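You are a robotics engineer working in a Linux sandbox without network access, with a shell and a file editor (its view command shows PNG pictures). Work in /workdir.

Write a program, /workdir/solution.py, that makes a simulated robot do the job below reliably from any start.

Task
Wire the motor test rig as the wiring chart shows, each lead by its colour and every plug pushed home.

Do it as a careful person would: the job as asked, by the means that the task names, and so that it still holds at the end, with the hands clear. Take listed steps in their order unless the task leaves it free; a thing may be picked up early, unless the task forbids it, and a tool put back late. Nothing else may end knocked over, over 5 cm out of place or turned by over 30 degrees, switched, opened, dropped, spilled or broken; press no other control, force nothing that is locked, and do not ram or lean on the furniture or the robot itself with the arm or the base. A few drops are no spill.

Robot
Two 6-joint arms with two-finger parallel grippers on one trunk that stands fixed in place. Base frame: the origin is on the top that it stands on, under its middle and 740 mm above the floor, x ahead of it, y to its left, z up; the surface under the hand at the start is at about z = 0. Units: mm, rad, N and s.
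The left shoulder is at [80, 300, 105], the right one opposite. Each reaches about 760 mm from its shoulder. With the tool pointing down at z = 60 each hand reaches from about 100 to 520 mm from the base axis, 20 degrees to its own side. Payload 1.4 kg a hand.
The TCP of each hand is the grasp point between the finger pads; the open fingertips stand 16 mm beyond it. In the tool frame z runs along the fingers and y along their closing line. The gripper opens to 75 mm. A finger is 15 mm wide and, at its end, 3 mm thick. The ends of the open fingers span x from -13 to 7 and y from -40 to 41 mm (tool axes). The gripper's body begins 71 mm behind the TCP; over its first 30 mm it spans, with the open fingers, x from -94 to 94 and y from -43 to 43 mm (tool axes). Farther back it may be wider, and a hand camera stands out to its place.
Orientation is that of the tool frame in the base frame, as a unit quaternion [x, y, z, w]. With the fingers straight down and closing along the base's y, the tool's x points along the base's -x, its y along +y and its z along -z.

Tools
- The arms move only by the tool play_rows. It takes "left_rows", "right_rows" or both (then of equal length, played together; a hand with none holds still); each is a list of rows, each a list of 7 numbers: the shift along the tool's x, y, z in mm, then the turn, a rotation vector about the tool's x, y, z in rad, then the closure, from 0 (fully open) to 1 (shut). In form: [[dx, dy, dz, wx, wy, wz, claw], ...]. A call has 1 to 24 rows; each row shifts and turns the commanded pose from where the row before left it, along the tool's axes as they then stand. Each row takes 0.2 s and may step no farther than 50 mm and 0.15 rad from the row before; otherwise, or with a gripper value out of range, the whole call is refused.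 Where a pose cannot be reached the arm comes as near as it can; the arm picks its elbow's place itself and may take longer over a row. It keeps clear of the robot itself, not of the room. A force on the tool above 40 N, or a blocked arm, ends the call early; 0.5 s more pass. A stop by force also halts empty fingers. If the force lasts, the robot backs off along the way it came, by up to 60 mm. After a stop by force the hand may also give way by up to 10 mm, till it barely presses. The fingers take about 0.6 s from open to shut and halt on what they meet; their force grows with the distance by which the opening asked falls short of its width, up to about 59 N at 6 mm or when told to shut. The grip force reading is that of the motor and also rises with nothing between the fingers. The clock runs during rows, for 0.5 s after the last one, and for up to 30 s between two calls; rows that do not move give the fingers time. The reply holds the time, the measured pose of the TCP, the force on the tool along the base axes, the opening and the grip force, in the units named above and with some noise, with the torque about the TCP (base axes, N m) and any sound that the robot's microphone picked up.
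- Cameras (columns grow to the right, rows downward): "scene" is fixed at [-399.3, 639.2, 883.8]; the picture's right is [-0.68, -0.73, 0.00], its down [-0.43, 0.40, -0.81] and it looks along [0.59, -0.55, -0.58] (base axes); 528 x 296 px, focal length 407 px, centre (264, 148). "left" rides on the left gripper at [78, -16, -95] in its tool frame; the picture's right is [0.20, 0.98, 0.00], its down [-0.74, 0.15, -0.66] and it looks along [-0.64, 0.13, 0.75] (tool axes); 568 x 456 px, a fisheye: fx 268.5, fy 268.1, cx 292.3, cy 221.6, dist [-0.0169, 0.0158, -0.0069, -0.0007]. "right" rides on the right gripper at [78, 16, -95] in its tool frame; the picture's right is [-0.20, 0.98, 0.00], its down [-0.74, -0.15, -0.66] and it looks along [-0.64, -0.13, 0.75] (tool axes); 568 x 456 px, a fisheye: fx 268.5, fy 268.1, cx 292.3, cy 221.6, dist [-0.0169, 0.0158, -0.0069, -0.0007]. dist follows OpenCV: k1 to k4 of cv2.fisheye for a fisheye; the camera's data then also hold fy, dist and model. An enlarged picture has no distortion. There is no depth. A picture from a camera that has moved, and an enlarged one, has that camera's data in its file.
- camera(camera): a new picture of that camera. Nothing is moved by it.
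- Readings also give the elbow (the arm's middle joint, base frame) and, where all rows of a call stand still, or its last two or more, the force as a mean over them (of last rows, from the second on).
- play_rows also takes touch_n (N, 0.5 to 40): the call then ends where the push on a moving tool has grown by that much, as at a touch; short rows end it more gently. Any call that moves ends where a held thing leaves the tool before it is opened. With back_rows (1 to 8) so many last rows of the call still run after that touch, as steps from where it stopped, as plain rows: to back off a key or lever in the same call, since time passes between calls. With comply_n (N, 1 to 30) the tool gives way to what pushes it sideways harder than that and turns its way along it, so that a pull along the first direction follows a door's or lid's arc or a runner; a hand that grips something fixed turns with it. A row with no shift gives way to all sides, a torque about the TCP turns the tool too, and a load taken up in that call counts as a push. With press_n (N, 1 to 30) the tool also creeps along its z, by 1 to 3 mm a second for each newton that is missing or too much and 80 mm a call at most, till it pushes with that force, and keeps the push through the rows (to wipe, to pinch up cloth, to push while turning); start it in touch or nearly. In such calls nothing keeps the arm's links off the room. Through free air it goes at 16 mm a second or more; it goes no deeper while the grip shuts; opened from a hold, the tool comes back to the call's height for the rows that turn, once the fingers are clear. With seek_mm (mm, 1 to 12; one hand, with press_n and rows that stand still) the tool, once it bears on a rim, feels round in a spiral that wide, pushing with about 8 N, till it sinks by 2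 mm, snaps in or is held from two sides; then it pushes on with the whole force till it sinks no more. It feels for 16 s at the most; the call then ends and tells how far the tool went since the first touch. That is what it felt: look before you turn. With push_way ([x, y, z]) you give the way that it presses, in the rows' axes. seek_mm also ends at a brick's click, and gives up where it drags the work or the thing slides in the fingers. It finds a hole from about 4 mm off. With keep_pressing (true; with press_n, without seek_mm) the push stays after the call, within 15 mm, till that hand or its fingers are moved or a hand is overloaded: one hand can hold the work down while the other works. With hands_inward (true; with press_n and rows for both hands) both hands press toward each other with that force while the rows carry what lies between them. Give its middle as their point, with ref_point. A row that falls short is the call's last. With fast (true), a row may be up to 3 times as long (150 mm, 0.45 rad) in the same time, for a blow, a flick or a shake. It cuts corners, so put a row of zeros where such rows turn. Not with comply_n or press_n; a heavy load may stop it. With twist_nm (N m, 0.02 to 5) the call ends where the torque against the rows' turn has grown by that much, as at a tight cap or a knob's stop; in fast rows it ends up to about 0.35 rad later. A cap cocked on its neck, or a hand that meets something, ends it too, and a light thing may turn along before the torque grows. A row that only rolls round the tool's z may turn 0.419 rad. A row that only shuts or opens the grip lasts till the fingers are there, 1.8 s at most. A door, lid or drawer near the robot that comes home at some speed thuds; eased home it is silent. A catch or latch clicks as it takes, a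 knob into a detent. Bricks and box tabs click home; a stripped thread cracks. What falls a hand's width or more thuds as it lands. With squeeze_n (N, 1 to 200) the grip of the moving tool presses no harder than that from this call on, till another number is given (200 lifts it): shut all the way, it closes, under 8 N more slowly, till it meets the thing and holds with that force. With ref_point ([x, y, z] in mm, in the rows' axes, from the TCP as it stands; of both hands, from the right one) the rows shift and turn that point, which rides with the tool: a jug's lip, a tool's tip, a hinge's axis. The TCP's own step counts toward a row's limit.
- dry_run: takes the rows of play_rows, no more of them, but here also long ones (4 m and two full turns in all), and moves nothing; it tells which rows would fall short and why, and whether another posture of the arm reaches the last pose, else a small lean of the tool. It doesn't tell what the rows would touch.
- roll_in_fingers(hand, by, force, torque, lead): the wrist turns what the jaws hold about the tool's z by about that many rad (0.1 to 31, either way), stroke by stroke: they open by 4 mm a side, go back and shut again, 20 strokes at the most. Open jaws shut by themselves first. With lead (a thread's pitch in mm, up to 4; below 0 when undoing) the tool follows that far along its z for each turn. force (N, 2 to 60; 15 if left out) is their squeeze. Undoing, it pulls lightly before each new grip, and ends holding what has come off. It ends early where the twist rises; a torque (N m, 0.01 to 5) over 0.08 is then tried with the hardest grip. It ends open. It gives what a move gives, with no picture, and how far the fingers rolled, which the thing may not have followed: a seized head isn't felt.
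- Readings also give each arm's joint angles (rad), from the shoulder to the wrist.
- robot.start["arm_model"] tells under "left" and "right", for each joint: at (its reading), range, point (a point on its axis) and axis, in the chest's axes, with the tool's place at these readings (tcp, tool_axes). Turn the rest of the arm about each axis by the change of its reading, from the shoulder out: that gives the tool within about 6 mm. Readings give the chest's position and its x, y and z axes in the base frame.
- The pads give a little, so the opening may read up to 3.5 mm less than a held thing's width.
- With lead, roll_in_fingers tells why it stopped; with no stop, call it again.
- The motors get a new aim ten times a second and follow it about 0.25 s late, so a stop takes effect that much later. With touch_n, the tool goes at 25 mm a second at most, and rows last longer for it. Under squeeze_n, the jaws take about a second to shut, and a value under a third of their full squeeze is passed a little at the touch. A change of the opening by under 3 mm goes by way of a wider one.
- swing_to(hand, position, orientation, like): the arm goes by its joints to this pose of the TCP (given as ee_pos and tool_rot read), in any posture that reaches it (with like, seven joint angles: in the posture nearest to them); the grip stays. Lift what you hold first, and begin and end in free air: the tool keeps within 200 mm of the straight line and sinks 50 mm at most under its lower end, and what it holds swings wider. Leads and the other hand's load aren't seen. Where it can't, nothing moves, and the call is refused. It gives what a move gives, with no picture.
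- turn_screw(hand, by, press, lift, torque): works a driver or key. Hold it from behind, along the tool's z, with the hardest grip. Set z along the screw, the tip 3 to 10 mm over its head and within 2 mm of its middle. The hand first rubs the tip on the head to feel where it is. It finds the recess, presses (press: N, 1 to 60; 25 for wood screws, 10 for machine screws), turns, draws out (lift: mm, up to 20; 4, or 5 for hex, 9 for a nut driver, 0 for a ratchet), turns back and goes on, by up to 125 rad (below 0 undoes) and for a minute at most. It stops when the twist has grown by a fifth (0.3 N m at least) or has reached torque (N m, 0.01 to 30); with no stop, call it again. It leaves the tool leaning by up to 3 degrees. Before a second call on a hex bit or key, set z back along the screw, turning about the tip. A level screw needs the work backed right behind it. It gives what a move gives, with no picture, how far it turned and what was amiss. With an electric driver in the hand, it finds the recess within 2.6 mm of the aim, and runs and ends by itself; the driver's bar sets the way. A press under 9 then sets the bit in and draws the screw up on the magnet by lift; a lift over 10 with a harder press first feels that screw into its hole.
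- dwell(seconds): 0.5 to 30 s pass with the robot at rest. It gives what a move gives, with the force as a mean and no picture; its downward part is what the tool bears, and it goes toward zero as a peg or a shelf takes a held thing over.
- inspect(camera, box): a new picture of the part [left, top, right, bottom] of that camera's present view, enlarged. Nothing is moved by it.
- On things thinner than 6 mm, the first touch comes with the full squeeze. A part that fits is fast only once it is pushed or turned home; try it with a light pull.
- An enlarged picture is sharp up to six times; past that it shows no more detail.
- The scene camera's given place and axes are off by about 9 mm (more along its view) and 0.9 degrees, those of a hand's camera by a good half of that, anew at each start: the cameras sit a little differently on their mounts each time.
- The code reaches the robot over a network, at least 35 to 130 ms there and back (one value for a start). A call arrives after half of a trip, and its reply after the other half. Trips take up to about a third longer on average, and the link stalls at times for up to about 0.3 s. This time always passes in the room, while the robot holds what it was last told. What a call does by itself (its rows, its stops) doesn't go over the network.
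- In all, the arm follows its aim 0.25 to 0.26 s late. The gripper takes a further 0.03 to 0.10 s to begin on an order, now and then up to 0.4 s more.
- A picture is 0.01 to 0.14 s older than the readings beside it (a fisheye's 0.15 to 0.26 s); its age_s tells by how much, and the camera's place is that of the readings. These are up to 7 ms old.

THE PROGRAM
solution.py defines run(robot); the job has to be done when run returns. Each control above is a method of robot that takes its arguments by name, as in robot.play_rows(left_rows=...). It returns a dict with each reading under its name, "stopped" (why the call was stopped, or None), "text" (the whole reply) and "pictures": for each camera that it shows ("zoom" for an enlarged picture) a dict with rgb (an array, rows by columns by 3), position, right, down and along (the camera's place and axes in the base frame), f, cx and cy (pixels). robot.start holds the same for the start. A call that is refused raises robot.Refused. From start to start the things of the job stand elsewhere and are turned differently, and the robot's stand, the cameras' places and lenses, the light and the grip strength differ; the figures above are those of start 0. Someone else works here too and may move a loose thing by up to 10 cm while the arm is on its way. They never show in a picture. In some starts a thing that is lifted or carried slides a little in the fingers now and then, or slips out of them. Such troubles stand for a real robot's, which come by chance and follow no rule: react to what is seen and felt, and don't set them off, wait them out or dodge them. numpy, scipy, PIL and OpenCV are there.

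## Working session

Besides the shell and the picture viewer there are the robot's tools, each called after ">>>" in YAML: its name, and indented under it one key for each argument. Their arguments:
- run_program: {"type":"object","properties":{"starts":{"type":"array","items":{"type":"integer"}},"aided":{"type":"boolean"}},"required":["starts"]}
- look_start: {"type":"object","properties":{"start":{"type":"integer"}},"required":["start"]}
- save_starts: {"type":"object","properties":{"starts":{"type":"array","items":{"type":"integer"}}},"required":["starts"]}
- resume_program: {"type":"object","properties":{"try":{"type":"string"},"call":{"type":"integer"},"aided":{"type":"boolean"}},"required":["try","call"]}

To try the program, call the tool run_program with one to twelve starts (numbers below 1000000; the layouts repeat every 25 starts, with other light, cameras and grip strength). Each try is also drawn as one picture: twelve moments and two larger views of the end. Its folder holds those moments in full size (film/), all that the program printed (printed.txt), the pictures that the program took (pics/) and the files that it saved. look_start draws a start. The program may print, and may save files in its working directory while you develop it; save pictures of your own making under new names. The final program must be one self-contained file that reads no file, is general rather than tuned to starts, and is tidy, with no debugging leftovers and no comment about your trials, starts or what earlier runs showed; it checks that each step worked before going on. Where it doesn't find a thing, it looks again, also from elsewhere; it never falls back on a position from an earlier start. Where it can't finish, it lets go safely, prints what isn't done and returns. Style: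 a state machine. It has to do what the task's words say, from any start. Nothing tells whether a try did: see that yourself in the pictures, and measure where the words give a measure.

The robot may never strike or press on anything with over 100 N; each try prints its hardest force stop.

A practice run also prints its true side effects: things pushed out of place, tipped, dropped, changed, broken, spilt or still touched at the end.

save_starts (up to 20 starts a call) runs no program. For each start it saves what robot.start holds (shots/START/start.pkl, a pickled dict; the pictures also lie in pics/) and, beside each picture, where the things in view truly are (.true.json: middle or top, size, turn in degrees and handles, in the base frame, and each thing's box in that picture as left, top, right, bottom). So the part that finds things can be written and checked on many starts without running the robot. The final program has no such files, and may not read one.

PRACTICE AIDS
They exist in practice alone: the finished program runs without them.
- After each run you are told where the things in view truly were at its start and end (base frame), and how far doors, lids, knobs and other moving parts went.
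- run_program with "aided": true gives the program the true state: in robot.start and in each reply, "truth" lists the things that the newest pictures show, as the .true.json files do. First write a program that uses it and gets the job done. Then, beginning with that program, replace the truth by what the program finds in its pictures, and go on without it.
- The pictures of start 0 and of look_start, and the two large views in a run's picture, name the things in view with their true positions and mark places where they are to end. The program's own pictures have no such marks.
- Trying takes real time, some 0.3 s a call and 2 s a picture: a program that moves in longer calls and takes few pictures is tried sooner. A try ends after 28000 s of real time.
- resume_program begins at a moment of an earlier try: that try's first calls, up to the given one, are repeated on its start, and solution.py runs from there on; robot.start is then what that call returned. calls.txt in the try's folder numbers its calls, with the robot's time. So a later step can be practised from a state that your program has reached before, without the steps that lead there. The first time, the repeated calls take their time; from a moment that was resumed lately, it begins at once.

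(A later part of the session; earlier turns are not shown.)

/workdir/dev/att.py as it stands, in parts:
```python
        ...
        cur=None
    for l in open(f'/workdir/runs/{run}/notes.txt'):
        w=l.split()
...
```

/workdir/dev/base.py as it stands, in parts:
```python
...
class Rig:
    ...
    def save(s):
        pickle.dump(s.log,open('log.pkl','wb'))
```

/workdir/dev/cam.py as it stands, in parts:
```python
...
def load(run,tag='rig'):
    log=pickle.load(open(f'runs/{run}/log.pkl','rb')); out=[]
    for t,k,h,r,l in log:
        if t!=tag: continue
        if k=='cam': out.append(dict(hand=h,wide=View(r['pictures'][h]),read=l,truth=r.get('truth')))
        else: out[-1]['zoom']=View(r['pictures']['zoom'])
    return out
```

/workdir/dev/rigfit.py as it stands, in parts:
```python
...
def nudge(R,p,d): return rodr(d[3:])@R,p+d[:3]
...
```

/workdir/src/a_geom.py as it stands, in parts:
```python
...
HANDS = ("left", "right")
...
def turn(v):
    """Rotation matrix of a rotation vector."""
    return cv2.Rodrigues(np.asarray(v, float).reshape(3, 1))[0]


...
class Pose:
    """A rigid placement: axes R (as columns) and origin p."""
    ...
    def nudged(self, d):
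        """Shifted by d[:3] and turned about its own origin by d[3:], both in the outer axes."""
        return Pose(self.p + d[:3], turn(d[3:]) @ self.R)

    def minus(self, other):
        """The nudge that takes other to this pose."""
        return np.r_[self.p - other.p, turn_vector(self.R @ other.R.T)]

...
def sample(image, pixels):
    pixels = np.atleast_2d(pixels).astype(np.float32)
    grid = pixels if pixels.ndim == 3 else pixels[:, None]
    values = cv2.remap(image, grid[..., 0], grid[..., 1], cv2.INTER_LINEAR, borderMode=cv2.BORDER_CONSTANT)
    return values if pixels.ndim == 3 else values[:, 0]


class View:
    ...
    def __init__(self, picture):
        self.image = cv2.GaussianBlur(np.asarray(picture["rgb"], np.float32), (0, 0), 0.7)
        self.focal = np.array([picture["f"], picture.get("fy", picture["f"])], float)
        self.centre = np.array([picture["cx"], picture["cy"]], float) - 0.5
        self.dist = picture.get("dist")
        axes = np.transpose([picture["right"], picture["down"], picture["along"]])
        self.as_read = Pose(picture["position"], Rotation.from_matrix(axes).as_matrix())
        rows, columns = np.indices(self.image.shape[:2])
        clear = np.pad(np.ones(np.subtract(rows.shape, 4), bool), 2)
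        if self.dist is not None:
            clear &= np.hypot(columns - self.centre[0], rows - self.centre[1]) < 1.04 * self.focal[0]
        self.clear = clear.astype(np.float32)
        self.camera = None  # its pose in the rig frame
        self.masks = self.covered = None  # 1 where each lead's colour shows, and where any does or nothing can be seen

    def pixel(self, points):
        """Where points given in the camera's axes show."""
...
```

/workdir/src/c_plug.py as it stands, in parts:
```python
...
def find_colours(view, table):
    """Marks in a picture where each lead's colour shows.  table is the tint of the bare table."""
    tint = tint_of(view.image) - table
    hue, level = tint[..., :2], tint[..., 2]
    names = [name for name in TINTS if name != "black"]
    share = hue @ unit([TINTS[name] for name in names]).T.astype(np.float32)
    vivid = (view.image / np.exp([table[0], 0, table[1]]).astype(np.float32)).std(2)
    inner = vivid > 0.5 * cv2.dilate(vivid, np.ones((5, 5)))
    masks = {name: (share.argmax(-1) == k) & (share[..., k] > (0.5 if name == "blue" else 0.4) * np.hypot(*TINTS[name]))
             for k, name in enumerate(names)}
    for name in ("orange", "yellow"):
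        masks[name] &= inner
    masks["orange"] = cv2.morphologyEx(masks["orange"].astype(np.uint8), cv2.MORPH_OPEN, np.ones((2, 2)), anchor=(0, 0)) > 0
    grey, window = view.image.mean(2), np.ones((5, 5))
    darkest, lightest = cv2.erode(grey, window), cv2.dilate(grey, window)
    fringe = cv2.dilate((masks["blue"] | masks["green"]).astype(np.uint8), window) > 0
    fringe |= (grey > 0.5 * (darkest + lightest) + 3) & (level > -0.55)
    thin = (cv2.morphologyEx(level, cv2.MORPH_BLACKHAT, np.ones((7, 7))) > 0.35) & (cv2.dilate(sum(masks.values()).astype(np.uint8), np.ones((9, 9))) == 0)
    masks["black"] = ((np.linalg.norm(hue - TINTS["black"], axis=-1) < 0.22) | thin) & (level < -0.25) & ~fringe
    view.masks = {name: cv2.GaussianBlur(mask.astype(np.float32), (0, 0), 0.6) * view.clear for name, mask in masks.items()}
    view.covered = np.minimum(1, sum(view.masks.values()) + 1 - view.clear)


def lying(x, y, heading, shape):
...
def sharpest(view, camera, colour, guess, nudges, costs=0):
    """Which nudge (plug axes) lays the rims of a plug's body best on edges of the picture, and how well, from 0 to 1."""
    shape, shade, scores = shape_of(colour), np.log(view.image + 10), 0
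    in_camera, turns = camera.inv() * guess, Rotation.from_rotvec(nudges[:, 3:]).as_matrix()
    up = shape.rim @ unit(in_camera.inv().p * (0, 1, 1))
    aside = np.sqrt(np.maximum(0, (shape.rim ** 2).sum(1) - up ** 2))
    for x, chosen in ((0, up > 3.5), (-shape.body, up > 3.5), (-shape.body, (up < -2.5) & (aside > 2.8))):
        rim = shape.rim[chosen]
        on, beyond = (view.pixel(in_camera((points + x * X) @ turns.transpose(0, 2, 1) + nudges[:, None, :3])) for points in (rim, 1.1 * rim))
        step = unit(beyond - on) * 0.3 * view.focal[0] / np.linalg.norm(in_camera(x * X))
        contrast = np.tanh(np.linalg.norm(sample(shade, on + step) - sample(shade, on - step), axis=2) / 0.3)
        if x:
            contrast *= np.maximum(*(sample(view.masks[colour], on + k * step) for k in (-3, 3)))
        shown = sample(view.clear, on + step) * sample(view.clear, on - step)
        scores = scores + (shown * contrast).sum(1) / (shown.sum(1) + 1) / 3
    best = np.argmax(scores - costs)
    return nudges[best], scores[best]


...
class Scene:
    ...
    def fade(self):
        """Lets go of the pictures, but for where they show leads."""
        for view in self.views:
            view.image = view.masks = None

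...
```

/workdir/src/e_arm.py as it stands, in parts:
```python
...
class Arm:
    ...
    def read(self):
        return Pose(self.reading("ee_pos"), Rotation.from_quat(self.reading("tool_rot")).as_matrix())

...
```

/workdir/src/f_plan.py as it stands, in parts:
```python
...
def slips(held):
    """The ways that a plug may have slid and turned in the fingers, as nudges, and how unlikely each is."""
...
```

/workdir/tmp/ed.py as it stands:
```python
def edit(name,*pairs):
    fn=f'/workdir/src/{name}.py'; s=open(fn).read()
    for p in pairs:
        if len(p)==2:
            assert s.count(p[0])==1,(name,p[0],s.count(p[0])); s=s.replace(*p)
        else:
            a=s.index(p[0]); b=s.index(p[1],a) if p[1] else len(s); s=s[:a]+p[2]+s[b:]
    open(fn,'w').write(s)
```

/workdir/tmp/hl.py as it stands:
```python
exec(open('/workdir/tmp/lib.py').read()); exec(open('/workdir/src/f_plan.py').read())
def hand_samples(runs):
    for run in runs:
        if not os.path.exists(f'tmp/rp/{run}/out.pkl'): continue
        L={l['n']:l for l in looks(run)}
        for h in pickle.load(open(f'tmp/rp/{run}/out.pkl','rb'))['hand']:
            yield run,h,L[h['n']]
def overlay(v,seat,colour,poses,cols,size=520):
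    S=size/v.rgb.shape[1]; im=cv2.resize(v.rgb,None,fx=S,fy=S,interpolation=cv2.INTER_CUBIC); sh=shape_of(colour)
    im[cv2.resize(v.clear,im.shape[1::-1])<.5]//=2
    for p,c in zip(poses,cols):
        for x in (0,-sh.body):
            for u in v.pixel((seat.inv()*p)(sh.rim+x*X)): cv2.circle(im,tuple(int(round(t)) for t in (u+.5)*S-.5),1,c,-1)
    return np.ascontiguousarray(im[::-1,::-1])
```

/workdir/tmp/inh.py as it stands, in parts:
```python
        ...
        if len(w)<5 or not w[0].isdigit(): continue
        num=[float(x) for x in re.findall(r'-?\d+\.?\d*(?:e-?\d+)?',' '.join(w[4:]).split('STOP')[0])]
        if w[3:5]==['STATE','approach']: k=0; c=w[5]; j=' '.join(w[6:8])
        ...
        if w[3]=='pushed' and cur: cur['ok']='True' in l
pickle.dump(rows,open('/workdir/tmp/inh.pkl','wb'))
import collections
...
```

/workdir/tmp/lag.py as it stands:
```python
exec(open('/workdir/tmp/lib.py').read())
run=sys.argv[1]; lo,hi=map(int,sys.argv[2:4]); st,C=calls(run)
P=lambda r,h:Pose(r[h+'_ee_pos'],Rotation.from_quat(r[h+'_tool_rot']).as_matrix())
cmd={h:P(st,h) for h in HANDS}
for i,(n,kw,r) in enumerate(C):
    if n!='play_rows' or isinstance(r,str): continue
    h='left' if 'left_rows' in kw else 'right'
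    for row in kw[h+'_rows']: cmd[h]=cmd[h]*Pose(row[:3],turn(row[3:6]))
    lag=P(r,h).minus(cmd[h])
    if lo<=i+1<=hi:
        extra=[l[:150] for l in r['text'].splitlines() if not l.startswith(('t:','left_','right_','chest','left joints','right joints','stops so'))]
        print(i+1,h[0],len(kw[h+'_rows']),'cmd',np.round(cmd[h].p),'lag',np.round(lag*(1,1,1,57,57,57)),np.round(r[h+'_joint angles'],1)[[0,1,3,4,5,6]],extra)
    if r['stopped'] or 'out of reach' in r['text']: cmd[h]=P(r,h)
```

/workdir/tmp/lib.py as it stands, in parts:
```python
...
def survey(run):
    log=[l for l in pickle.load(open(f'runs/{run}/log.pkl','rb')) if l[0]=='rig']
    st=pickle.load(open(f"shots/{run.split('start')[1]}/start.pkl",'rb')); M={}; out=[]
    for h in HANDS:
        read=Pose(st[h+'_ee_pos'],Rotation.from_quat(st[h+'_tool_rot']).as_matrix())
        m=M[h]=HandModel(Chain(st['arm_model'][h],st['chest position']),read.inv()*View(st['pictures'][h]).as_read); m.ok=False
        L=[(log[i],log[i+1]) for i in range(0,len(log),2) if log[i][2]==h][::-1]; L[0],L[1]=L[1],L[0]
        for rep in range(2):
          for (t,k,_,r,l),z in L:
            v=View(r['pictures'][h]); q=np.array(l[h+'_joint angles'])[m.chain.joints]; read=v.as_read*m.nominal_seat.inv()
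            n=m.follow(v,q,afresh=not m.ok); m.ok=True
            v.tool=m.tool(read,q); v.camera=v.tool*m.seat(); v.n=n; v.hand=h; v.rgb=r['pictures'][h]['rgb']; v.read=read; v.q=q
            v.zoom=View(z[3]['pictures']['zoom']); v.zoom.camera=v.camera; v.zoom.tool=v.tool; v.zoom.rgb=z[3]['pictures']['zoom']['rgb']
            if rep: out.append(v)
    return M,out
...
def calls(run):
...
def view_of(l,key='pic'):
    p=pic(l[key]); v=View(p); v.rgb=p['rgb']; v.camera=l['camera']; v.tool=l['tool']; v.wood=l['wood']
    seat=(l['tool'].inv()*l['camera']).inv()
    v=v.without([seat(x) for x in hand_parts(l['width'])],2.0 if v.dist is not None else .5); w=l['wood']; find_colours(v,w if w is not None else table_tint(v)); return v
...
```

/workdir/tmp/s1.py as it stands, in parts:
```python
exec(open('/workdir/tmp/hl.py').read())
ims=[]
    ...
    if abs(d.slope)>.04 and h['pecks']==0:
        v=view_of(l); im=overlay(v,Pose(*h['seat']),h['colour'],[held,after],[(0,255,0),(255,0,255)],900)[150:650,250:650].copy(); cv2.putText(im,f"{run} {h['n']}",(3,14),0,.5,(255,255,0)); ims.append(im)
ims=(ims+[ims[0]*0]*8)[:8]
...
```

View /workdir/tmp/a.png

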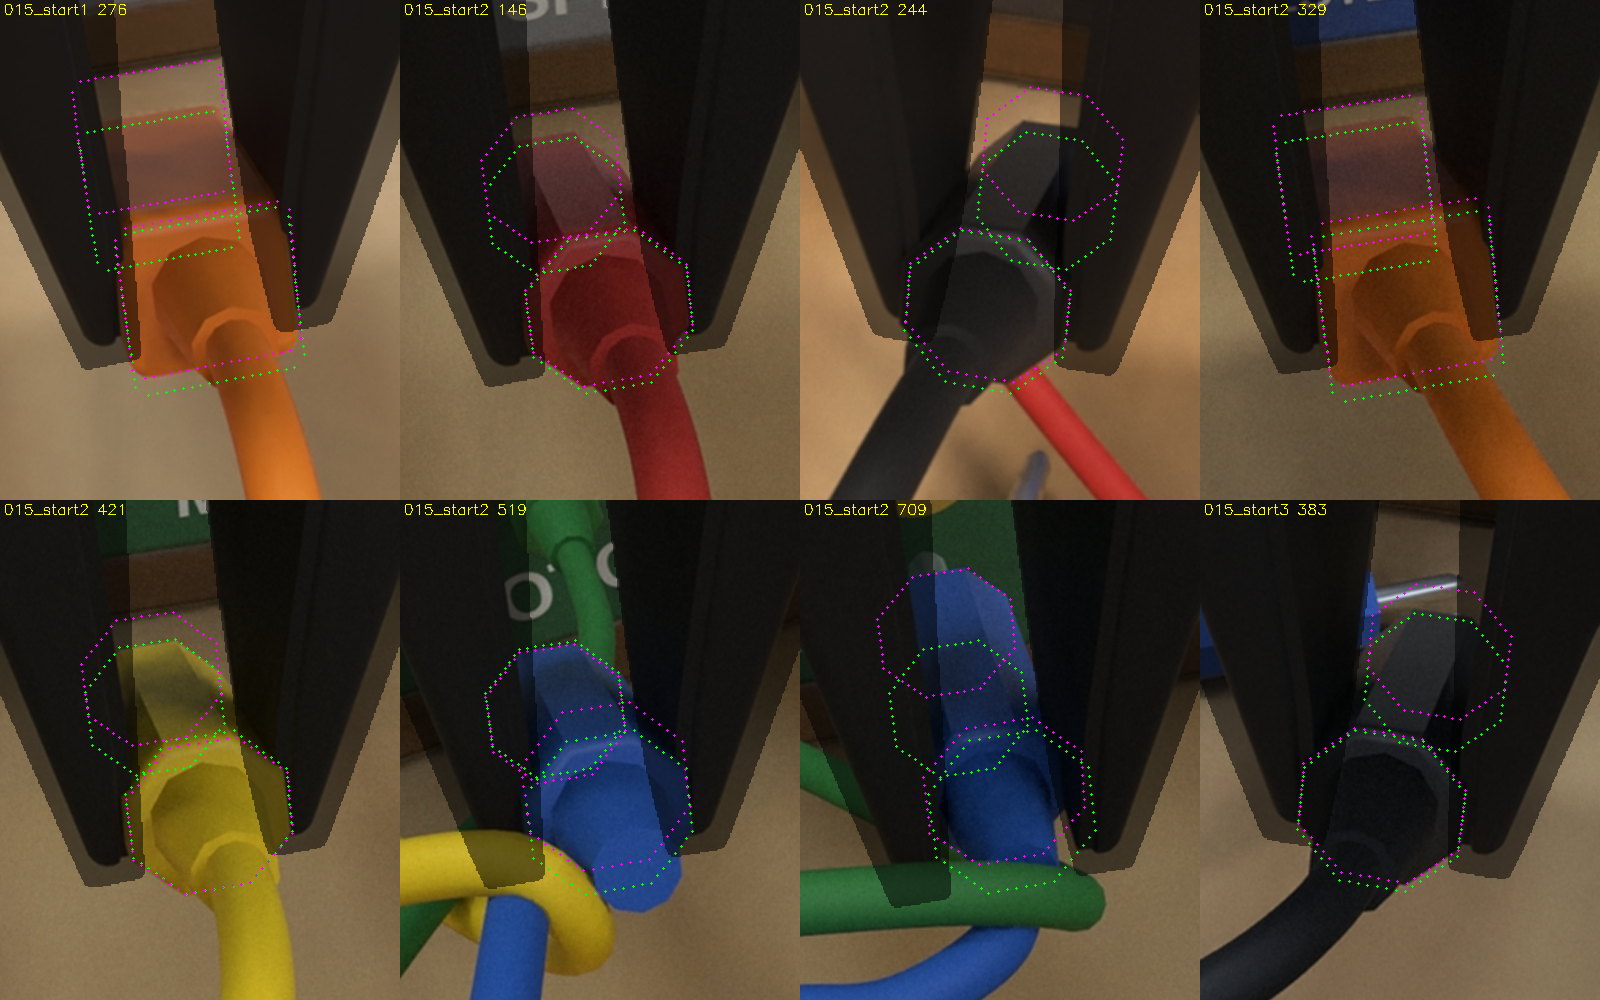

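```bash
cd /workdir && python3 - <<'E'
exec(open('/workdir/tmp/ed.py').read())
edit('a_geom',("""        self.masks = self.covered = None  # 1 where each lead's colour shows, and where any does or nothing can be seen
""","""        self.masks = self.covered = None  # 1 where each lead's colour shows, and where any does or nothing can be seen
        self.bare = None  # 1 where the table shows
"""))
edit('c_plug',("""    view.covered = np.minimum(1, sum(view.masks.values()) + 1 - view.clear)
""","""    view.covered = np.minimum(1, sum(view.masks.values()) + 1 - view.clear)
    view.bare = ((np.linalg.norm(hue, axis=-1) < 0.14) & (level > -0.5)).astype(np.float32)
"""),
("""(-3, 3)))
""","""(-3, 3)))
        else:
            contrast *= 1 - np.maximum(*(sample(view.bare, on - k * step) for k in (2.5, 6)))
"""),("view.image = view.masks = None","view.image = view.masks = view.bare = None"))
E
sleep 420; grep -c '^015_start[0-9]* [0-9]' tmp/replay.log
cat > tmp/s2.py <<'E'
exec(open('/workdir/tmp/hl.py').read())
R={(c['run'],c['n']):c for c in pickle.load(open('tmp/inh.pkl','rb'))}
ims=[]; res=[]
for run,h,l in hand_samples([f'015_start{k}' for k in range(12)]):
    held,after,seat=Pose(*h['held']),Pose(*h['after']),Pose(*h['seat']); c=R[run,h['n']]
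    if h['pecks']: continue
    v=view_of(l); nudge,score=sharpest(v,seat,h['colour'],held,*slips(held)); res.append((score,nudge[2],np.degrees(nudge[4])))
    if abs(nudge[4])>.03 or abs(c['nudge'][4])>2.5 or abs(nudge[2]-c['nudge'][2])>.6 or score<.62:
        print(run,h['n'],h['colour'],c['ok'],'old',[c['nudge'][i] for i in (0,2,4)],c['score'],'new',(nudge*(1,1,1,57,57,57))[[0,2,4]],round(score,2))
        if abs(nudge[4])>.04 or score<.62 or abs(nudge[2])>1.6:
            im=overlay(v,seat,h['colour'],[held,held*Pose().nudged(nudge)],[(0,255,0),(255,0,255)],600)[100:433,167:433].copy(); cv2.putText(im,f"{run} {h['n']}",(3,14),0,.5,(255,255,0)); ims.append(im)
print(len(res),np.percentile(res,[5,25,50,75,95],axis=0))
ims=(ims+[ims[0]*0]*18)[:18]
Image.fromarray(np.vstack([np.hstack(ims[k:k+6]) for k in (0,6,12)])).save('tmp/a.png')
E
python3 tmp/s2.py
```

```text
12
015_start0 231 blue True old [-0.05, 1.27, -2.0] 0.81 new [-0.05  1.27 -2.  ] 0.81
015_start0 402 green True old [2.82, 2.85, 2.0] 0.65 new [2.82 2.85 2.  ] 0.64
015_start1 276 orange False old [-0.43, 4.74, -8.98] 0.87 new [ 3.02 -0.36  1.  ] 0.82
015_start1 546 green True old [2.97, 0.22, -2.0] 0.72 new [ 2.97  0.22 -2.  ] 0.72
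015_start2 146 red False old [-0.23, 2.63, -4.99] 0.85 new [-0.03  0.63 -1.  ] 0.8
015_start2 244 black False old [-0.31, 4.05, -7.98] 0.85 new [-0.02  0.88 -1.  ] 0.82
015_start2 329 orange True old [-0.08, 2.34, -2.99] 0.9 new [0.02 0.64 1.  ] 0.79
015_start2 421 yellow False old [-0.3, 2.51, -5.98] 0.86 new [ 0.   -0.25  0.  ] 0.83
015_start2 475 green True old [0.0, 0.25, 0.0] 0.61 new [0.   0.25 0.  ] 0.61
015_start2 519 blue None old [0.06, -0.41, 4.99] 0.7 new [ 0.06 -0.41  4.99] 0.7
015_start2 545 blue False old [2.9, 0.02, -2.0] 0.81 new [ 2.9   0.02 -2.  ] 0.81
015_start2 709 blue True old [1.93, 5.97, -11.97] 0.76 new [  1.93   5.97 -11.97] 0.76
015_start3 383 black True old [-0.2, 2.67, -4.99] 0.87 new [0.   0.25 0.  ] 0.83
015_start3 538 blue True old [3.09, -1.3, 3.99] 0.79 new [ 3.09 -1.3   3.99] 0.79
015_start3 629 blue False old [2.88, -2.64, -3.99] 0.76 new [ 2.88 -2.64 -3.99] 0.76
015_start4 229 yellow False old [-0.21, 3.13, -4.99] 0.81 new [0.   0.75 0.  ] 0.76
015_start4 334 orange False old [0.02, 0.01, 2.0] 0.9 new [0.02 0.01 2.  ] 0.9
015_start4 513 black True old [-0.12, -0.24, -2.0] 0.87 new [-0.12 -0.24 -2.  ] 0.87
015_start4 562 red False old [-0.11, 2.85, -3.99] 0.83 new [0. 1. 0.] 0.82
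015_start5 111 yellow True old [2.93, 0.01, -2.0] 0.83 new [ 2.93  0.01 -2.  ] 0.83
015_start5 273 orange True old [0.03, 0.28, 2.0] 0.86 new [0.03 0.28 2.  ] 0.87
015_start5 313 orange False old [-0.4, 4.79, -8.98] 0.9 new [3. 0. 0.] 0.85
015_start5 422 black True old [-0.04, 1.53, -2.0] 0.87 new [-0.04  1.53 -2.  ] 0.87
015_start5 463 red False old [2.99, -0.23, 5.98] 0.66 new [ 2.99 -0.23  5.98] 0.66
015_start5 538 blue False old [-0.08, 0.73, -2.0] 0.86 new [-0.08  0.73 -2.  ] 0.86
015_start5 645 blue True old [-0.08, 0.66, -2.0] 0.83 new [-0.08  0.66 -2.  ] 0.83
015_start6 252 orange None old [-0.94, 6.01, -12.97] 0.87 new [0.   0.75 0.  ] 0.75
015_start6 343 orange None old [-1.41, 8.27, -17.96] 0.86 new [3.   0.25 0.  ] 0.78
015_start6 370 orange None old [-3.94, 7.36, -12.97] 0.86 new [0.03 0.37 1.  ] 0.78
015_start6 397 orange False old [-0.15, 2.1, -2.99] 0.89 new [0.   0.75 0.  ] 0.79
015_start6 789 orange True old [-0.17, 0.82, -3.99] 0.62 new [-0.17  0.82 -3.99] 0.62
015_start7 514 yellow True old [2.98, 3.18, -2.0] 0.86 new [ 2.98  3.18 -2.  ] 0.86
015_start8 67 green False old [-0.16, 2.09, -3.99] 0.85 new [-0.06  1.3  -2.  ] 0.82
015_start8 168 orange None old [-1.02, 6.63, -14.96] 0.86 new [0.02 0.62 1.  ] 0.78
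015_start8 195 orange False old [-0.15, 3.43, -3.99] 0.84 new [3.02 0.14 1.  ] 0.77
015_start8 276 orange False old [-0.54, 4.38, -8.98] 0.87 new [ 3.03 -0.38  1.  ] 0.77
015_start8 338 red False old [-0.46, 3.84, -7.98] 0.81 new [ 3.   -0.75  0.  ] 0.79
015_start8 531 orange False old [-0.38, 2.82, -7.98] 0.87 new [-0.03  0.11 -1.  ] 0.75
015_start9 271 yellow False old [-0.34, 3.63, -6.98] 0.86 new [0.  0.5 0. ] 0.81
015_start9 337 black True old [0.03, 0.53, 2.0] 0.85 new [0.03 0.53 2.  ] 0.85
015_start10 262 blue True old [-0.06, 1.52, -2.0] 0.86 new [-0.06  1.52 -2.  ] 0.86
015_start10 475 black True old [-0.06, 1.0, -2.0] 0.9 new [-0.06  1.   -2.  ] 0.9
015_start10 516 black False old [1.84, -4.31, 19.95] 0.65 new [ 1.84 -4.31 19.95] 0.65
015_start10 588 black False old [-0.76, 4.76, -11.97] 0.72 new [ -0.76   4.76 -11.97] 0.69
015_start11 61 yellow False old [-0.32, 2.88, -5.98] 0.83 new [ 2.96 -0.6  -1.  ] 0.82
015_start11 241 red True old [-0.05, 0.51, -2.0] 0.86 new [-0.05  0.51 -2.  ] 0.86
015_start11 413 blue True old [0.06, 0.13, 2.99] 0.68 new [0.06 0.13 2.99] 0.68
015_start11 547 orange False old [-0.19, 3.47, -4.99] 0.88 new [ 3.03 -0.19  2.  ] 0.87
148 [[ 0.7  -0.41 -2.01]
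 [ 0.81  0.02 -1.  ]
 [ 0.84  0.39  0.  ]
 [ 0.86  0.75  0.  ]
 [ 0.88  1.51  2.01]]
```

View /workdir/tmp/a.png

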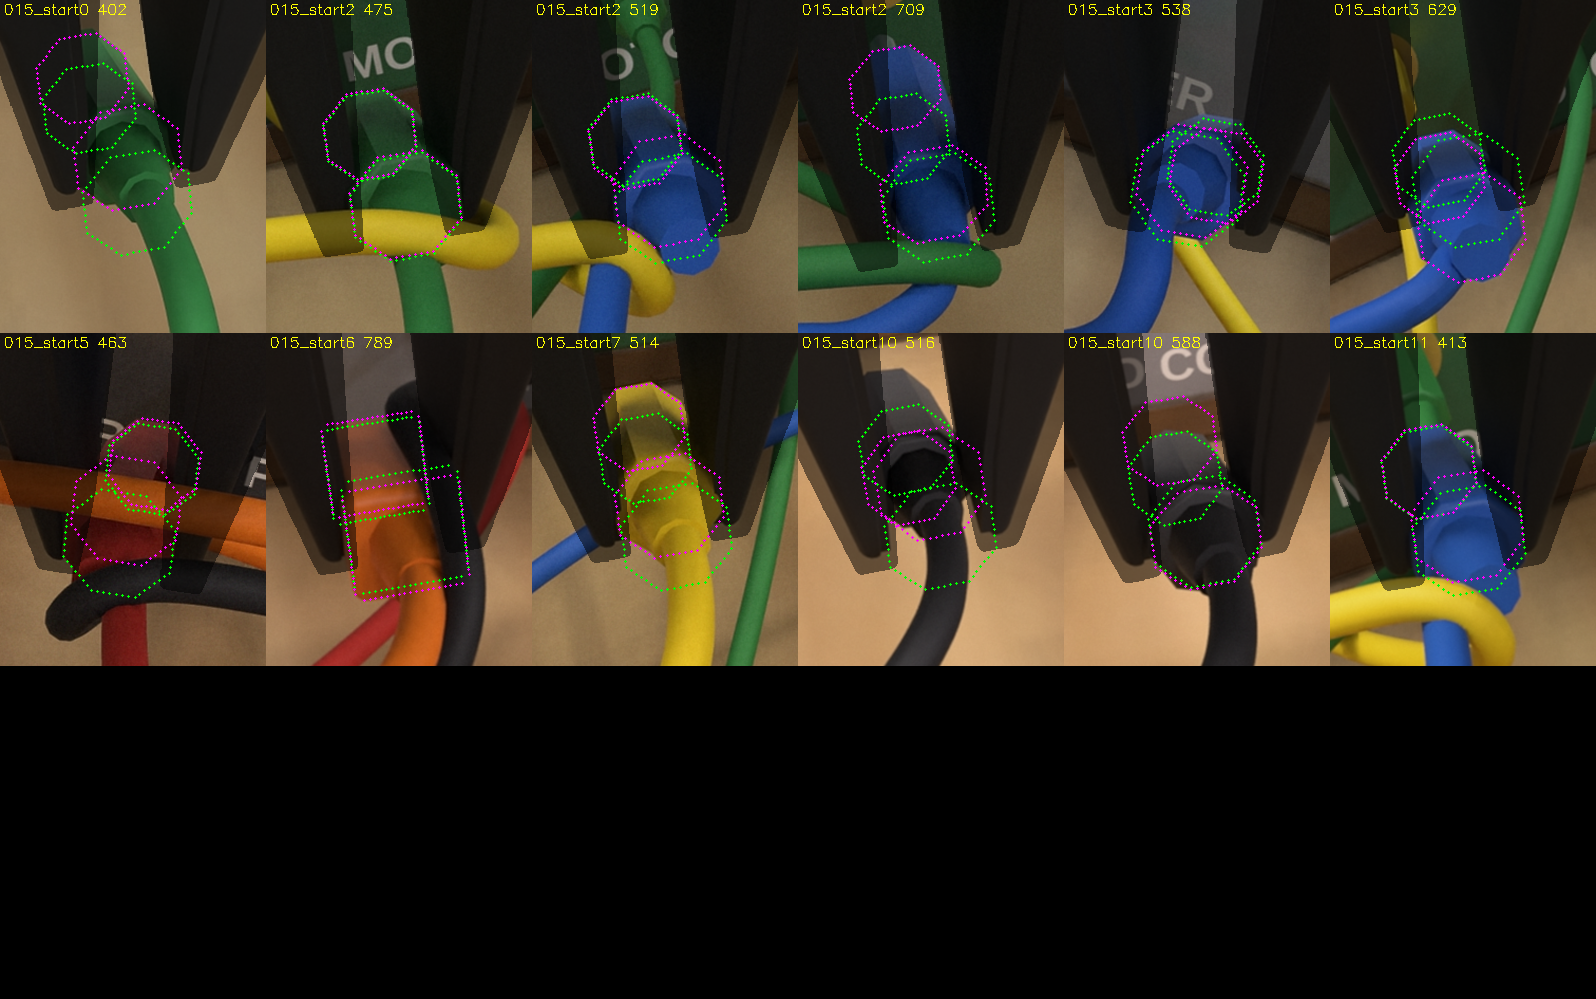

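```bash
cd /workdir && cat > tmp/lag2.py <<'E'
exec(open('/workdir/tmp/lib.py').read())
P=lambda r,h:Pose(r[h+'_ee_pos'],Rotation.from_quat(r[h+'_tool_rot']).as_matrix())
import collections
S=collections.defaultdict(list); msgs=collections.Counter()
for k in range(12):
    run=f'015_start{k}'; st,C=calls(run); cmd={h:P(st,h) for h in HANDS}; reb={h:0 for h in HANDS}
    states={}
    for l in open(f'runs/{run}/notes.txt'):
        w=l.split()
        if len(w)>4 and w[3]=='STATE': states[int(w[0])]=w[4]
    state='survey'
    for i,(n,kw,r) in enumerate(C):
        state=states.get(i,state)
        if n!='play_rows' or isinstance(r,str): continue
        h='left' if 'left_rows' in kw else 'right'
        for row in kw[h+'_rows']: cmd[h]=cmd[h]*Pose(row[:3],turn(row[3:6]))
        lag=P(r,h).minus(cmd[h])
        for l in r['text'].splitlines():
            if not l.startswith(('t:','left_','right_','chest','left joints','right joints','stops so')): msgs[__import__('re').sub(r'-?\d+\.?\d*','#',l)[:260]]+=1
        if r['stopped'] or 'out of reach' in r['text']: cmd[h]=P(r,h); reb[h]+=1
        else: S[state,min(reb[h],1)].append((np.linalg.norm(lag[:3]),57*np.linalg.norm(lag[3:])))
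for k,v in sorted(S.items()): print(k,len(v),np.percentile(v,[50,90,97,100],axis=0).T.round(1).tolist())
for m,n in msgs.most_common(): print(n,m)
E
python3 tmp/lag2.py
```

```text
('approach', 0) 288 [[2.0, 4.1, 5.4, 7.8], [0.4, 0.7, 0.8, 1.1]]
('approach', 1) 80 [[9.9, 15.3, 18.2, 21.8], [3.2, 4.1, 5.0, 6.1]]
('carry', 0) 130 [[2.0, 5.1, 39.8, 55.8], [0.4, 0.8, 11.9, 16.9]]
('carry', 1) 30 [[10.6, 17.9, 19.6, 26.4], [3.1, 4.9, 5.5, 7.4]]
('choose', 0) 41 [[2.9, 4.6, 5.4, 5.6], [0.3, 0.7, 0.8, 1.2]]
('choose', 1) 45 [[9.4, 16.0, 17.1, 19.0], [2.1, 3.5, 3.7, 3.9]]
('grasp', 0) 736 [[2.0, 5.0, 9.1, 58.5], [0.4, 0.8, 1.7, 16.4]]
('grasp', 1) 210 [[13.1, 19.9, 26.1, 67.7], [3.2, 5.0, 7.5, 20.0]]
('inspect', 1) 8 [[15.3, 17.9, 18.4, 18.7], [4.0, 4.8, 4.9, 4.9]]
('let_go', 0) 29 [[2.7, 10.5, 27.3, 51.0], [0.6, 2.9, 5.7, 13.7]]
('let_go', 1) 14 [[14.9, 26.2, 51.6, 67.2], [4.5, 7.5, 15.1, 19.7]]
('lift', 0) 136 [[2.1, 4.2, 5.7, 7.9], [0.4, 0.7, 0.9, 1.2]]
('lift', 1) 34 [[10.9, 15.6, 17.0, 19.3], [3.1, 4.0, 4.7, 4.8]]
('line_up', 0) 368 [[2.1, 6.5, 54.3, 88.2], [0.4, 1.1, 15.4, 24.5]]
('line_up', 1) 142 [[10.7, 18.1, 19.9, 21.0], [3.1, 4.5, 4.8, 5.2]]
('overview', 0) 722 [[2.1, 4.0, 5.3, 7.3], [0.4, 0.6, 0.8, 1.0]]
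('overview', 1) 323 [[11.7, 19.8, 26.6, 30.3], [3.5, 4.8, 5.0, 5.7]]
('push', 0) 909 [[21.7, 67.0, 79.7, 109.7], [4.9, 15.4, 19.3, 29.0]]
('push', 1) 356 [[18.3, 62.8, 78.7, 104.7], [4.2, 14.5, 18.6, 25.8]]
('put_back', 0) 3 [[3.0, 3.3, 3.4, 3.4], [0.5, 0.5, 0.5, 0.5]]
('release', 0) 312 [[2.2, 4.6, 6.1, 8.4], [0.4, 0.8, 1.1, 1.8]]
('release', 1) 117 [[8.8, 16.8, 19.3, 21.9], [3.1, 4.4, 4.9, 5.3]]
('search', 0) 6 [[2.3, 4.7, 6.1, 6.6], [0.4, 0.7, 0.8, 0.8]]
('search', 1) 8 [[6.9, 9.8, 10.4, 10.7], [3.3, 4.8, 4.9, 4.9]]
('set_down', 0) 45 [[2.3, 4.9, 6.0, 48.2], [0.4, 0.9, 1.1, 13.2]]
('set_down', 1) 11 [[15.1, 25.4, 30.8, 33.1], [3.6, 6.9, 8.7, 9.4]]
('survey', 0) 173 [[1.6, 3.0, 3.5, 7.8], [0.3, 0.5, 0.6, 1.0]]
('survey', 1) 155 [[3.3, 12.8, 14.6, 18.8], [0.6, 4.9, 5.1, 5.2]]
371 head pan, tilt: [#, #]
138 heard: snap
121 right hand out of reach, approached as far as the arm can: row # (row #: joint # at its end (# is at the shoulder); short by # mm and # rad)
32 left hand out of reach, approached as far as the arm can: row # (row #: the arm would meet the robot's body; short by # mm and # rad)
25 left hand out of reach, approached as far as the arm can: row # (row #: joint # at its end (# is at the shoulder); short by # mm and # rad)
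14 left hand out of reach, approached as far as the arm can: row # (row #: the arm can't take that pose from this posture; short by # mm and # rad)
10 right hand out of reach, approached as far as the arm can: row # (row #: the arm would meet the robot's body; short by # mm and # rad)
9 stopped in row # (left hand): the arm was blocked; the commanded pose is now the measured one
8 stopped in row # (right hand): the force on the tool passed its limit at # N (the readings are from after the stop); the commanded pose is now the measured one
4 stopped in row # (right hand): the arm was blocked; the commanded pose is now the measured one
1 heard: thud
1 stopped in row # (right hand): the held thing left the tool; the commanded pose is now the measured one
1 stopped in row # (right hand): the arm was blocked (hand on something outside); the commanded pose is now the measured one
1 stopped in row # (left hand): the force on the tool passed its limit at # N (the readings are from after the stop); the commanded pose is now the measured one
1 heard: pop, pop
1 heard: pop
```

```bash
cd /workdir && cat > dev/reach.py <<'E'
exec(open('/workdir/tmp/lib.py').read())
import glob,re
for d in sorted(glob.glob(f'runs/{sys.argv[1]}_start*')):
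    run=d.split('/')[1]; st,C=calls(run); states={}
    for l in open(f'runs/{run}/notes.txt'):
        w=l.split()
        if len(w)>4 and w[3]=='STATE': states[int(w[0])]=w[4]
    state='survey'; out=[]
    for i,(n,kw,r) in enumerate(C):
        state=states.get(i,state)
        if n!='play_rows' or isinstance(r,str): continue
        h='left' if 'left_rows' in kw else 'right'
        for l in r['text'].splitlines():
            if 'out of reach' in l and not (state=='survey' and i>100): out.append(f"{i+1}{h[0]} {state[:5]} {re.sub(r' [(]1 is at the shoulder[)]|the arm | and .*','',l.split(': ')[-1])[:50]} {np.round(r[h+'_ee_pos']).astype(int).tolist()}")
            if l.startswith('heard') and 'snap' not in l: out.append(f"{i+1} {l}")
    print(run,len(out),' | '.join(out[:5]))
E
python3 dev/reach.py 015
```

```text
015_start0 0 
015_start1 4 357l relea can't take that pose from this posture; short by 4 [403, -140, 102] | 358l relea can't take that pose from this posture; short by 7 [402, -137, 99] | 364l relea can't take that pose from this posture; short by 9 [392, -121, 145] | 365l relea can't take that pose from this posture; short by 7 [393, -123, 141]
015_start10 18 679r inspe joint 4 at its end; short by 30.0 mm [111, -166, 162] | 680r inspe joint 4 at its end; short by 31.0 mm [111, -170, 161] | 683r inspe joint 4 at its end; short by 32.0 mm [111, -172, 161] | 684r inspe joint 4 at its end; short by 32.0 mm [111, -174, 160] | 687r inspe joint 4 at its end; short by 30.0 mm [111, -178, 158]
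015_start11 44 733l inspe would meet the robot's body; short by 7.0 mm [13, 49, 143] | 734l inspe would meet the robot's body; short by 19.0 mm [3, 36, 141] | 737l inspe would meet the robot's body; short by 26.0 mm [3, 36, 141] | 738l inspe would meet the robot's body; short by 25.0 mm [3, 36, 141] | 741l inspe would meet the robot's body; short by 26.0 mm [3, 36, 141]
015_start2 20 645l overv joint 4 at its end; short by 15.0 mm [306, -145, 109] | 646l overv joint 4 at its end; short by 17.0 mm [306, -145, 109] | 768r inspe joint 4 at its end; short by 30.0 mm [111, -166, 163] | 769r inspe joint 4 at its end; short by 30.0 mm [111, -170, 161] | 772r inspe joint 4 at its end; short by 30.0 mm [110, -173, 160]
015_start3 7 559l relea can't take that pose from this posture; short by 9 [401, -159, 71] | 560l relea can't take that pose from this posture; short by 1 [402, -162, 81] | 563l relea can't take that pose from this posture; short by 8 [402, -162, 82] | 564l relea can't take that pose from this posture; short by 8 [403, -161, 82] | 567l overv can't take that pose from this posture; short by 9 [402, -161, 82]
015_start4 0 
015_start5 1 461 heard: pop, pop
015_start6 0 
015_start7 0 
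015_start8 4 413l relea can't take that pose from this posture; short by 5 [408, -106, 90] | 414l relea can't take that pose from this posture; short by 1 [409, -107, 92] | 417l overv can't take that pose from this posture; short by 8 [408, -108, 94] | 418l overv can't take that pose from this posture; short by 5 [406, -108, 96]
015_start9 1 697 heard: pop
```

```bash
cd /workdir && python3 tmp/lag.py 015_start8 408 424 | cut -c1-260; python3 tmp/lag.py 015_start1 353 368 | cut -c1-260;  python3 tmp/lag.py 015_start2 640 650 | cut -c1-260; sed -n '/^41[0-9] /p' runs/015_start8/notes.txt | cut -c1-150
```

```text
408 l 6 cmd [ 460. -115.   78.] lag [-32.   7. -17.   3.   8.  -3.] [0.9 0.9 0.7 1.1 2.1 0.8] ['heard: snap']
409 l 5 cmd [ 472. -116.   85.] lag [-42.   9. -23.   4.  11.  -4.] [0.9 1.  0.7 1.1 2.1 0.8] []
410 l 14 cmd [ 428. -110.   63.] lag [-3.  1. -2.  0.  1. -0.] [0.9 0.9 0.7 1.1 2.  0.8] []
411 l 3 cmd [ 428. -110.   63.] lag [-3.  1. -2.  0.  1. -0.] [0.9 0.9 0.7 1.1 2.  0.8] []
412 l 3 cmd [ 407. -108.   85.] lag [ 2.  1.  0.  0. -0. -0.] [0.9 0.9 0.7 1.2 2.  0.8] []
413 l 5 cmd [ 415. -114.  126.] lag [ -7.   8. -37.  -0. -24.  -0.] [0.9 1.1 0.3 1.4 2.  0.8] ["left hand out of reach, approached as far as the arm can: row 1 (row 1: the arm can't take that pose from this posture; short by 5.0 mm and 0.052 rad)"]
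414 l 5 cmd [ 416. -114.  127.] lag [ -7.   7. -35.  -1. -24.  -0.] [0.9 1.1 0.3 1.4 2.  0.8] ["left hand out of reach, approached as far as the arm can: row 1 (row 1: the arm can't take that pose from this posture; short by 10.0 mm and 0.105 rad"]
417 l 1 cmd [ 406. -109.  101.] lag [ 2.  1. -7. -0. -0.  0.] [0.9 1.1 0.3 1.4 2.  0.8] ["left hand out of reach, approached as far as the arm can: row 1 (row 1: the arm can't take that pose from this posture; short by 8.0 mm and 0.0 rad)"]
418 l 1 cmd [ 406. -109.  101.] lag [ 1.  1. -5. -0. -0.  0.] [0.9 1.1 0.3 1.4 2.  0.8] ["left hand out of reach, approached as far as the arm can: row 1 (row 1: the arm can't take that pose from this posture; short by 5.0 mm and 0.0 rad)"]
419 l 5 cmd [341.   8. 140.] lag [-2. -1. -0.  0.  0.  0.] [0.8 0.5 1.1 1.3 1.8 0.8] []
421 l 6 cmd [223. 101. 150.] lag [ 1.  1.  1.  0.  0. -0.] [ 0.9 -0.1  1.8  1.3  1.8  0.8] []
423 l 7 cmd [223. -90. 152.] lag [-1.  1.  3.  0.  1. -0.] [1.3 0.5 1.  1.4 2.  1.2] []
353 l 5 cmd [ 464. -139.   94.] lag [-41.   4. -25.   4.  10.  -5.] [1.  0.9 0.7 1.  2.1 0.9] []
354 l 14 cmd [ 421. -138.   70.] lag [-4. -1. -2.  0.  1. -0.] [1.  1.  0.7 1.  2.1 0.9] []
355 l 3 cmd [ 421. -138.   70.] lag [-2. -1. -0.  0.  0. -0.] [1.  0.9 0.7 1.  2.1 0.9] []
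356 l 3 cmd [ 404. -139.   94.] lag [-2. -1. -1.  0.  0. -0.] [1.  0.9 0.7 1.1 2.1 1. ] []
357 l 5 cmd [ 403. -123.  130.] lag [ -0. -16. -27.  -1. -24.   2.] [1.  1.1 0.3 1.3 2.  0.9] ["left hand out of reach, approached as far as the arm can: row 1 (row 1: the arm can't take that pose from this posture; short by 4.0 mm and 0.052 rad)"]
358 l 5 cmd [ 400. -123.  130.] lag [  2. -14. -31.  -0. -23.   3.] [1.  1.1 0.3 1.3 2.  0.9] ["left hand out of reach, approached as far as the arm can: row 1 (row 1: the arm can't take that pose from this posture; short by 7.0 mm and 0.105 rad)"]
361 l 3 cmd [ 393. -112.  142.] lag [-2.  4. -5.  1.  1. -0.] [1.  0.8 0.8 1.1 2.1 0.9] []
364 l 5 cmd [ 384. -147.  136.] lag [  8.  27.   9.  -1. -24.   2.] [1.  1.  0.4 1.4 2.  0.9] ["left hand out of reach, approached as far as the arm can: row 2 (row 2: the arm can't take that pose from this posture; short by 9.0 mm and 0.122 rad)"]
365 l 5 cmd [ 384. -147.  136.] lag [  9.  24.   6.  -2. -24.   2.] [1.  1.  0.4 1.4 2.  0.9] ["left hand out of reach, approached as far as the arm can: row 1 (row 1: the arm can't take that pose from this posture; short by 7.0 mm and 0.105 rad)"]
368 l 5 cmd [336. -34. 144.] lag [-3.  6.  1.  1.  1.  1.] [0.9 0.6 1.  1.4 1.7 0.9] []
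640 l 23 cmd [ 302. -152.   33.] lag [ 3.  1. -5.  1.  0.  0.] [1.2 0.9 0.9 1.1 2.1 1. ] []
642 l 4 cmd [ 302. -153.   23.] lag [ 2.  2. -4.  1.  0.  0.] [1.2 0.9 1.  1.  2.1 1. ] []
643 l 3 cmd [ 302. -153.   23.] lag [ 3.  8. -3.  3. -0.  0.] [1.2 0.9 1.  1.  2.1 1. ] []
644 l 7 cmd [ 302. -145.  104.] lag [ 2.  0. -4.  1. -0.  0.] [1.2 0.9 0.6 1.4 2.1 1. ] []
645 l 4 cmd [ 320. -148.  165.] lag [-14.   3. -56.   2. -17.  -3.] [1.2 1.  0.3 1.5 2.1 1. ] ['left hand out of reach, approached as far as the arm can: row 1 (row 1: joint 4 at its end (1 is at the shoulder); short by 15.0 mm and 0.087 rad)']
646 l 4 cmd [ 323. -149.  160.] lag [-16.   4. -51.   2. -17.  -4.] [1.2 1.  0.3 1.5 2.1 1. ] ['left hand out of reach, approached as far as the arm can: row 1 (row 1: joint 4 at its end (1 is at the shoulder); short by 17.0 mm and 0.105 rad)']
647 l 18 cmd [230. 410. 190.] lag [-1.  1. -2. -0.  0.  1.] [-0.6 -0.3  1.8  1.4  1.5 -0.1] []
648 r 8 cmd [ 321. -214.  152.] lag [ -1.  -6. -13.  -3.   1.  -0.] [ 0.3 -0.2  1.9  1.   1.6  0. ] []
649 r 4 cmd [ 339. -148.  155.] lag [ -0.  -6. -17.  -3.   0.   0.] [0.4 0.2 1.6 1.2 1.6 0.4] []
410 557s l STATE release black controller - 
416 562s l seated controller - [0.05 0.  ] 0.86 134 
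416 562s l STATE look_again black controller - 
416 562s l STATE overview black controller - 
```

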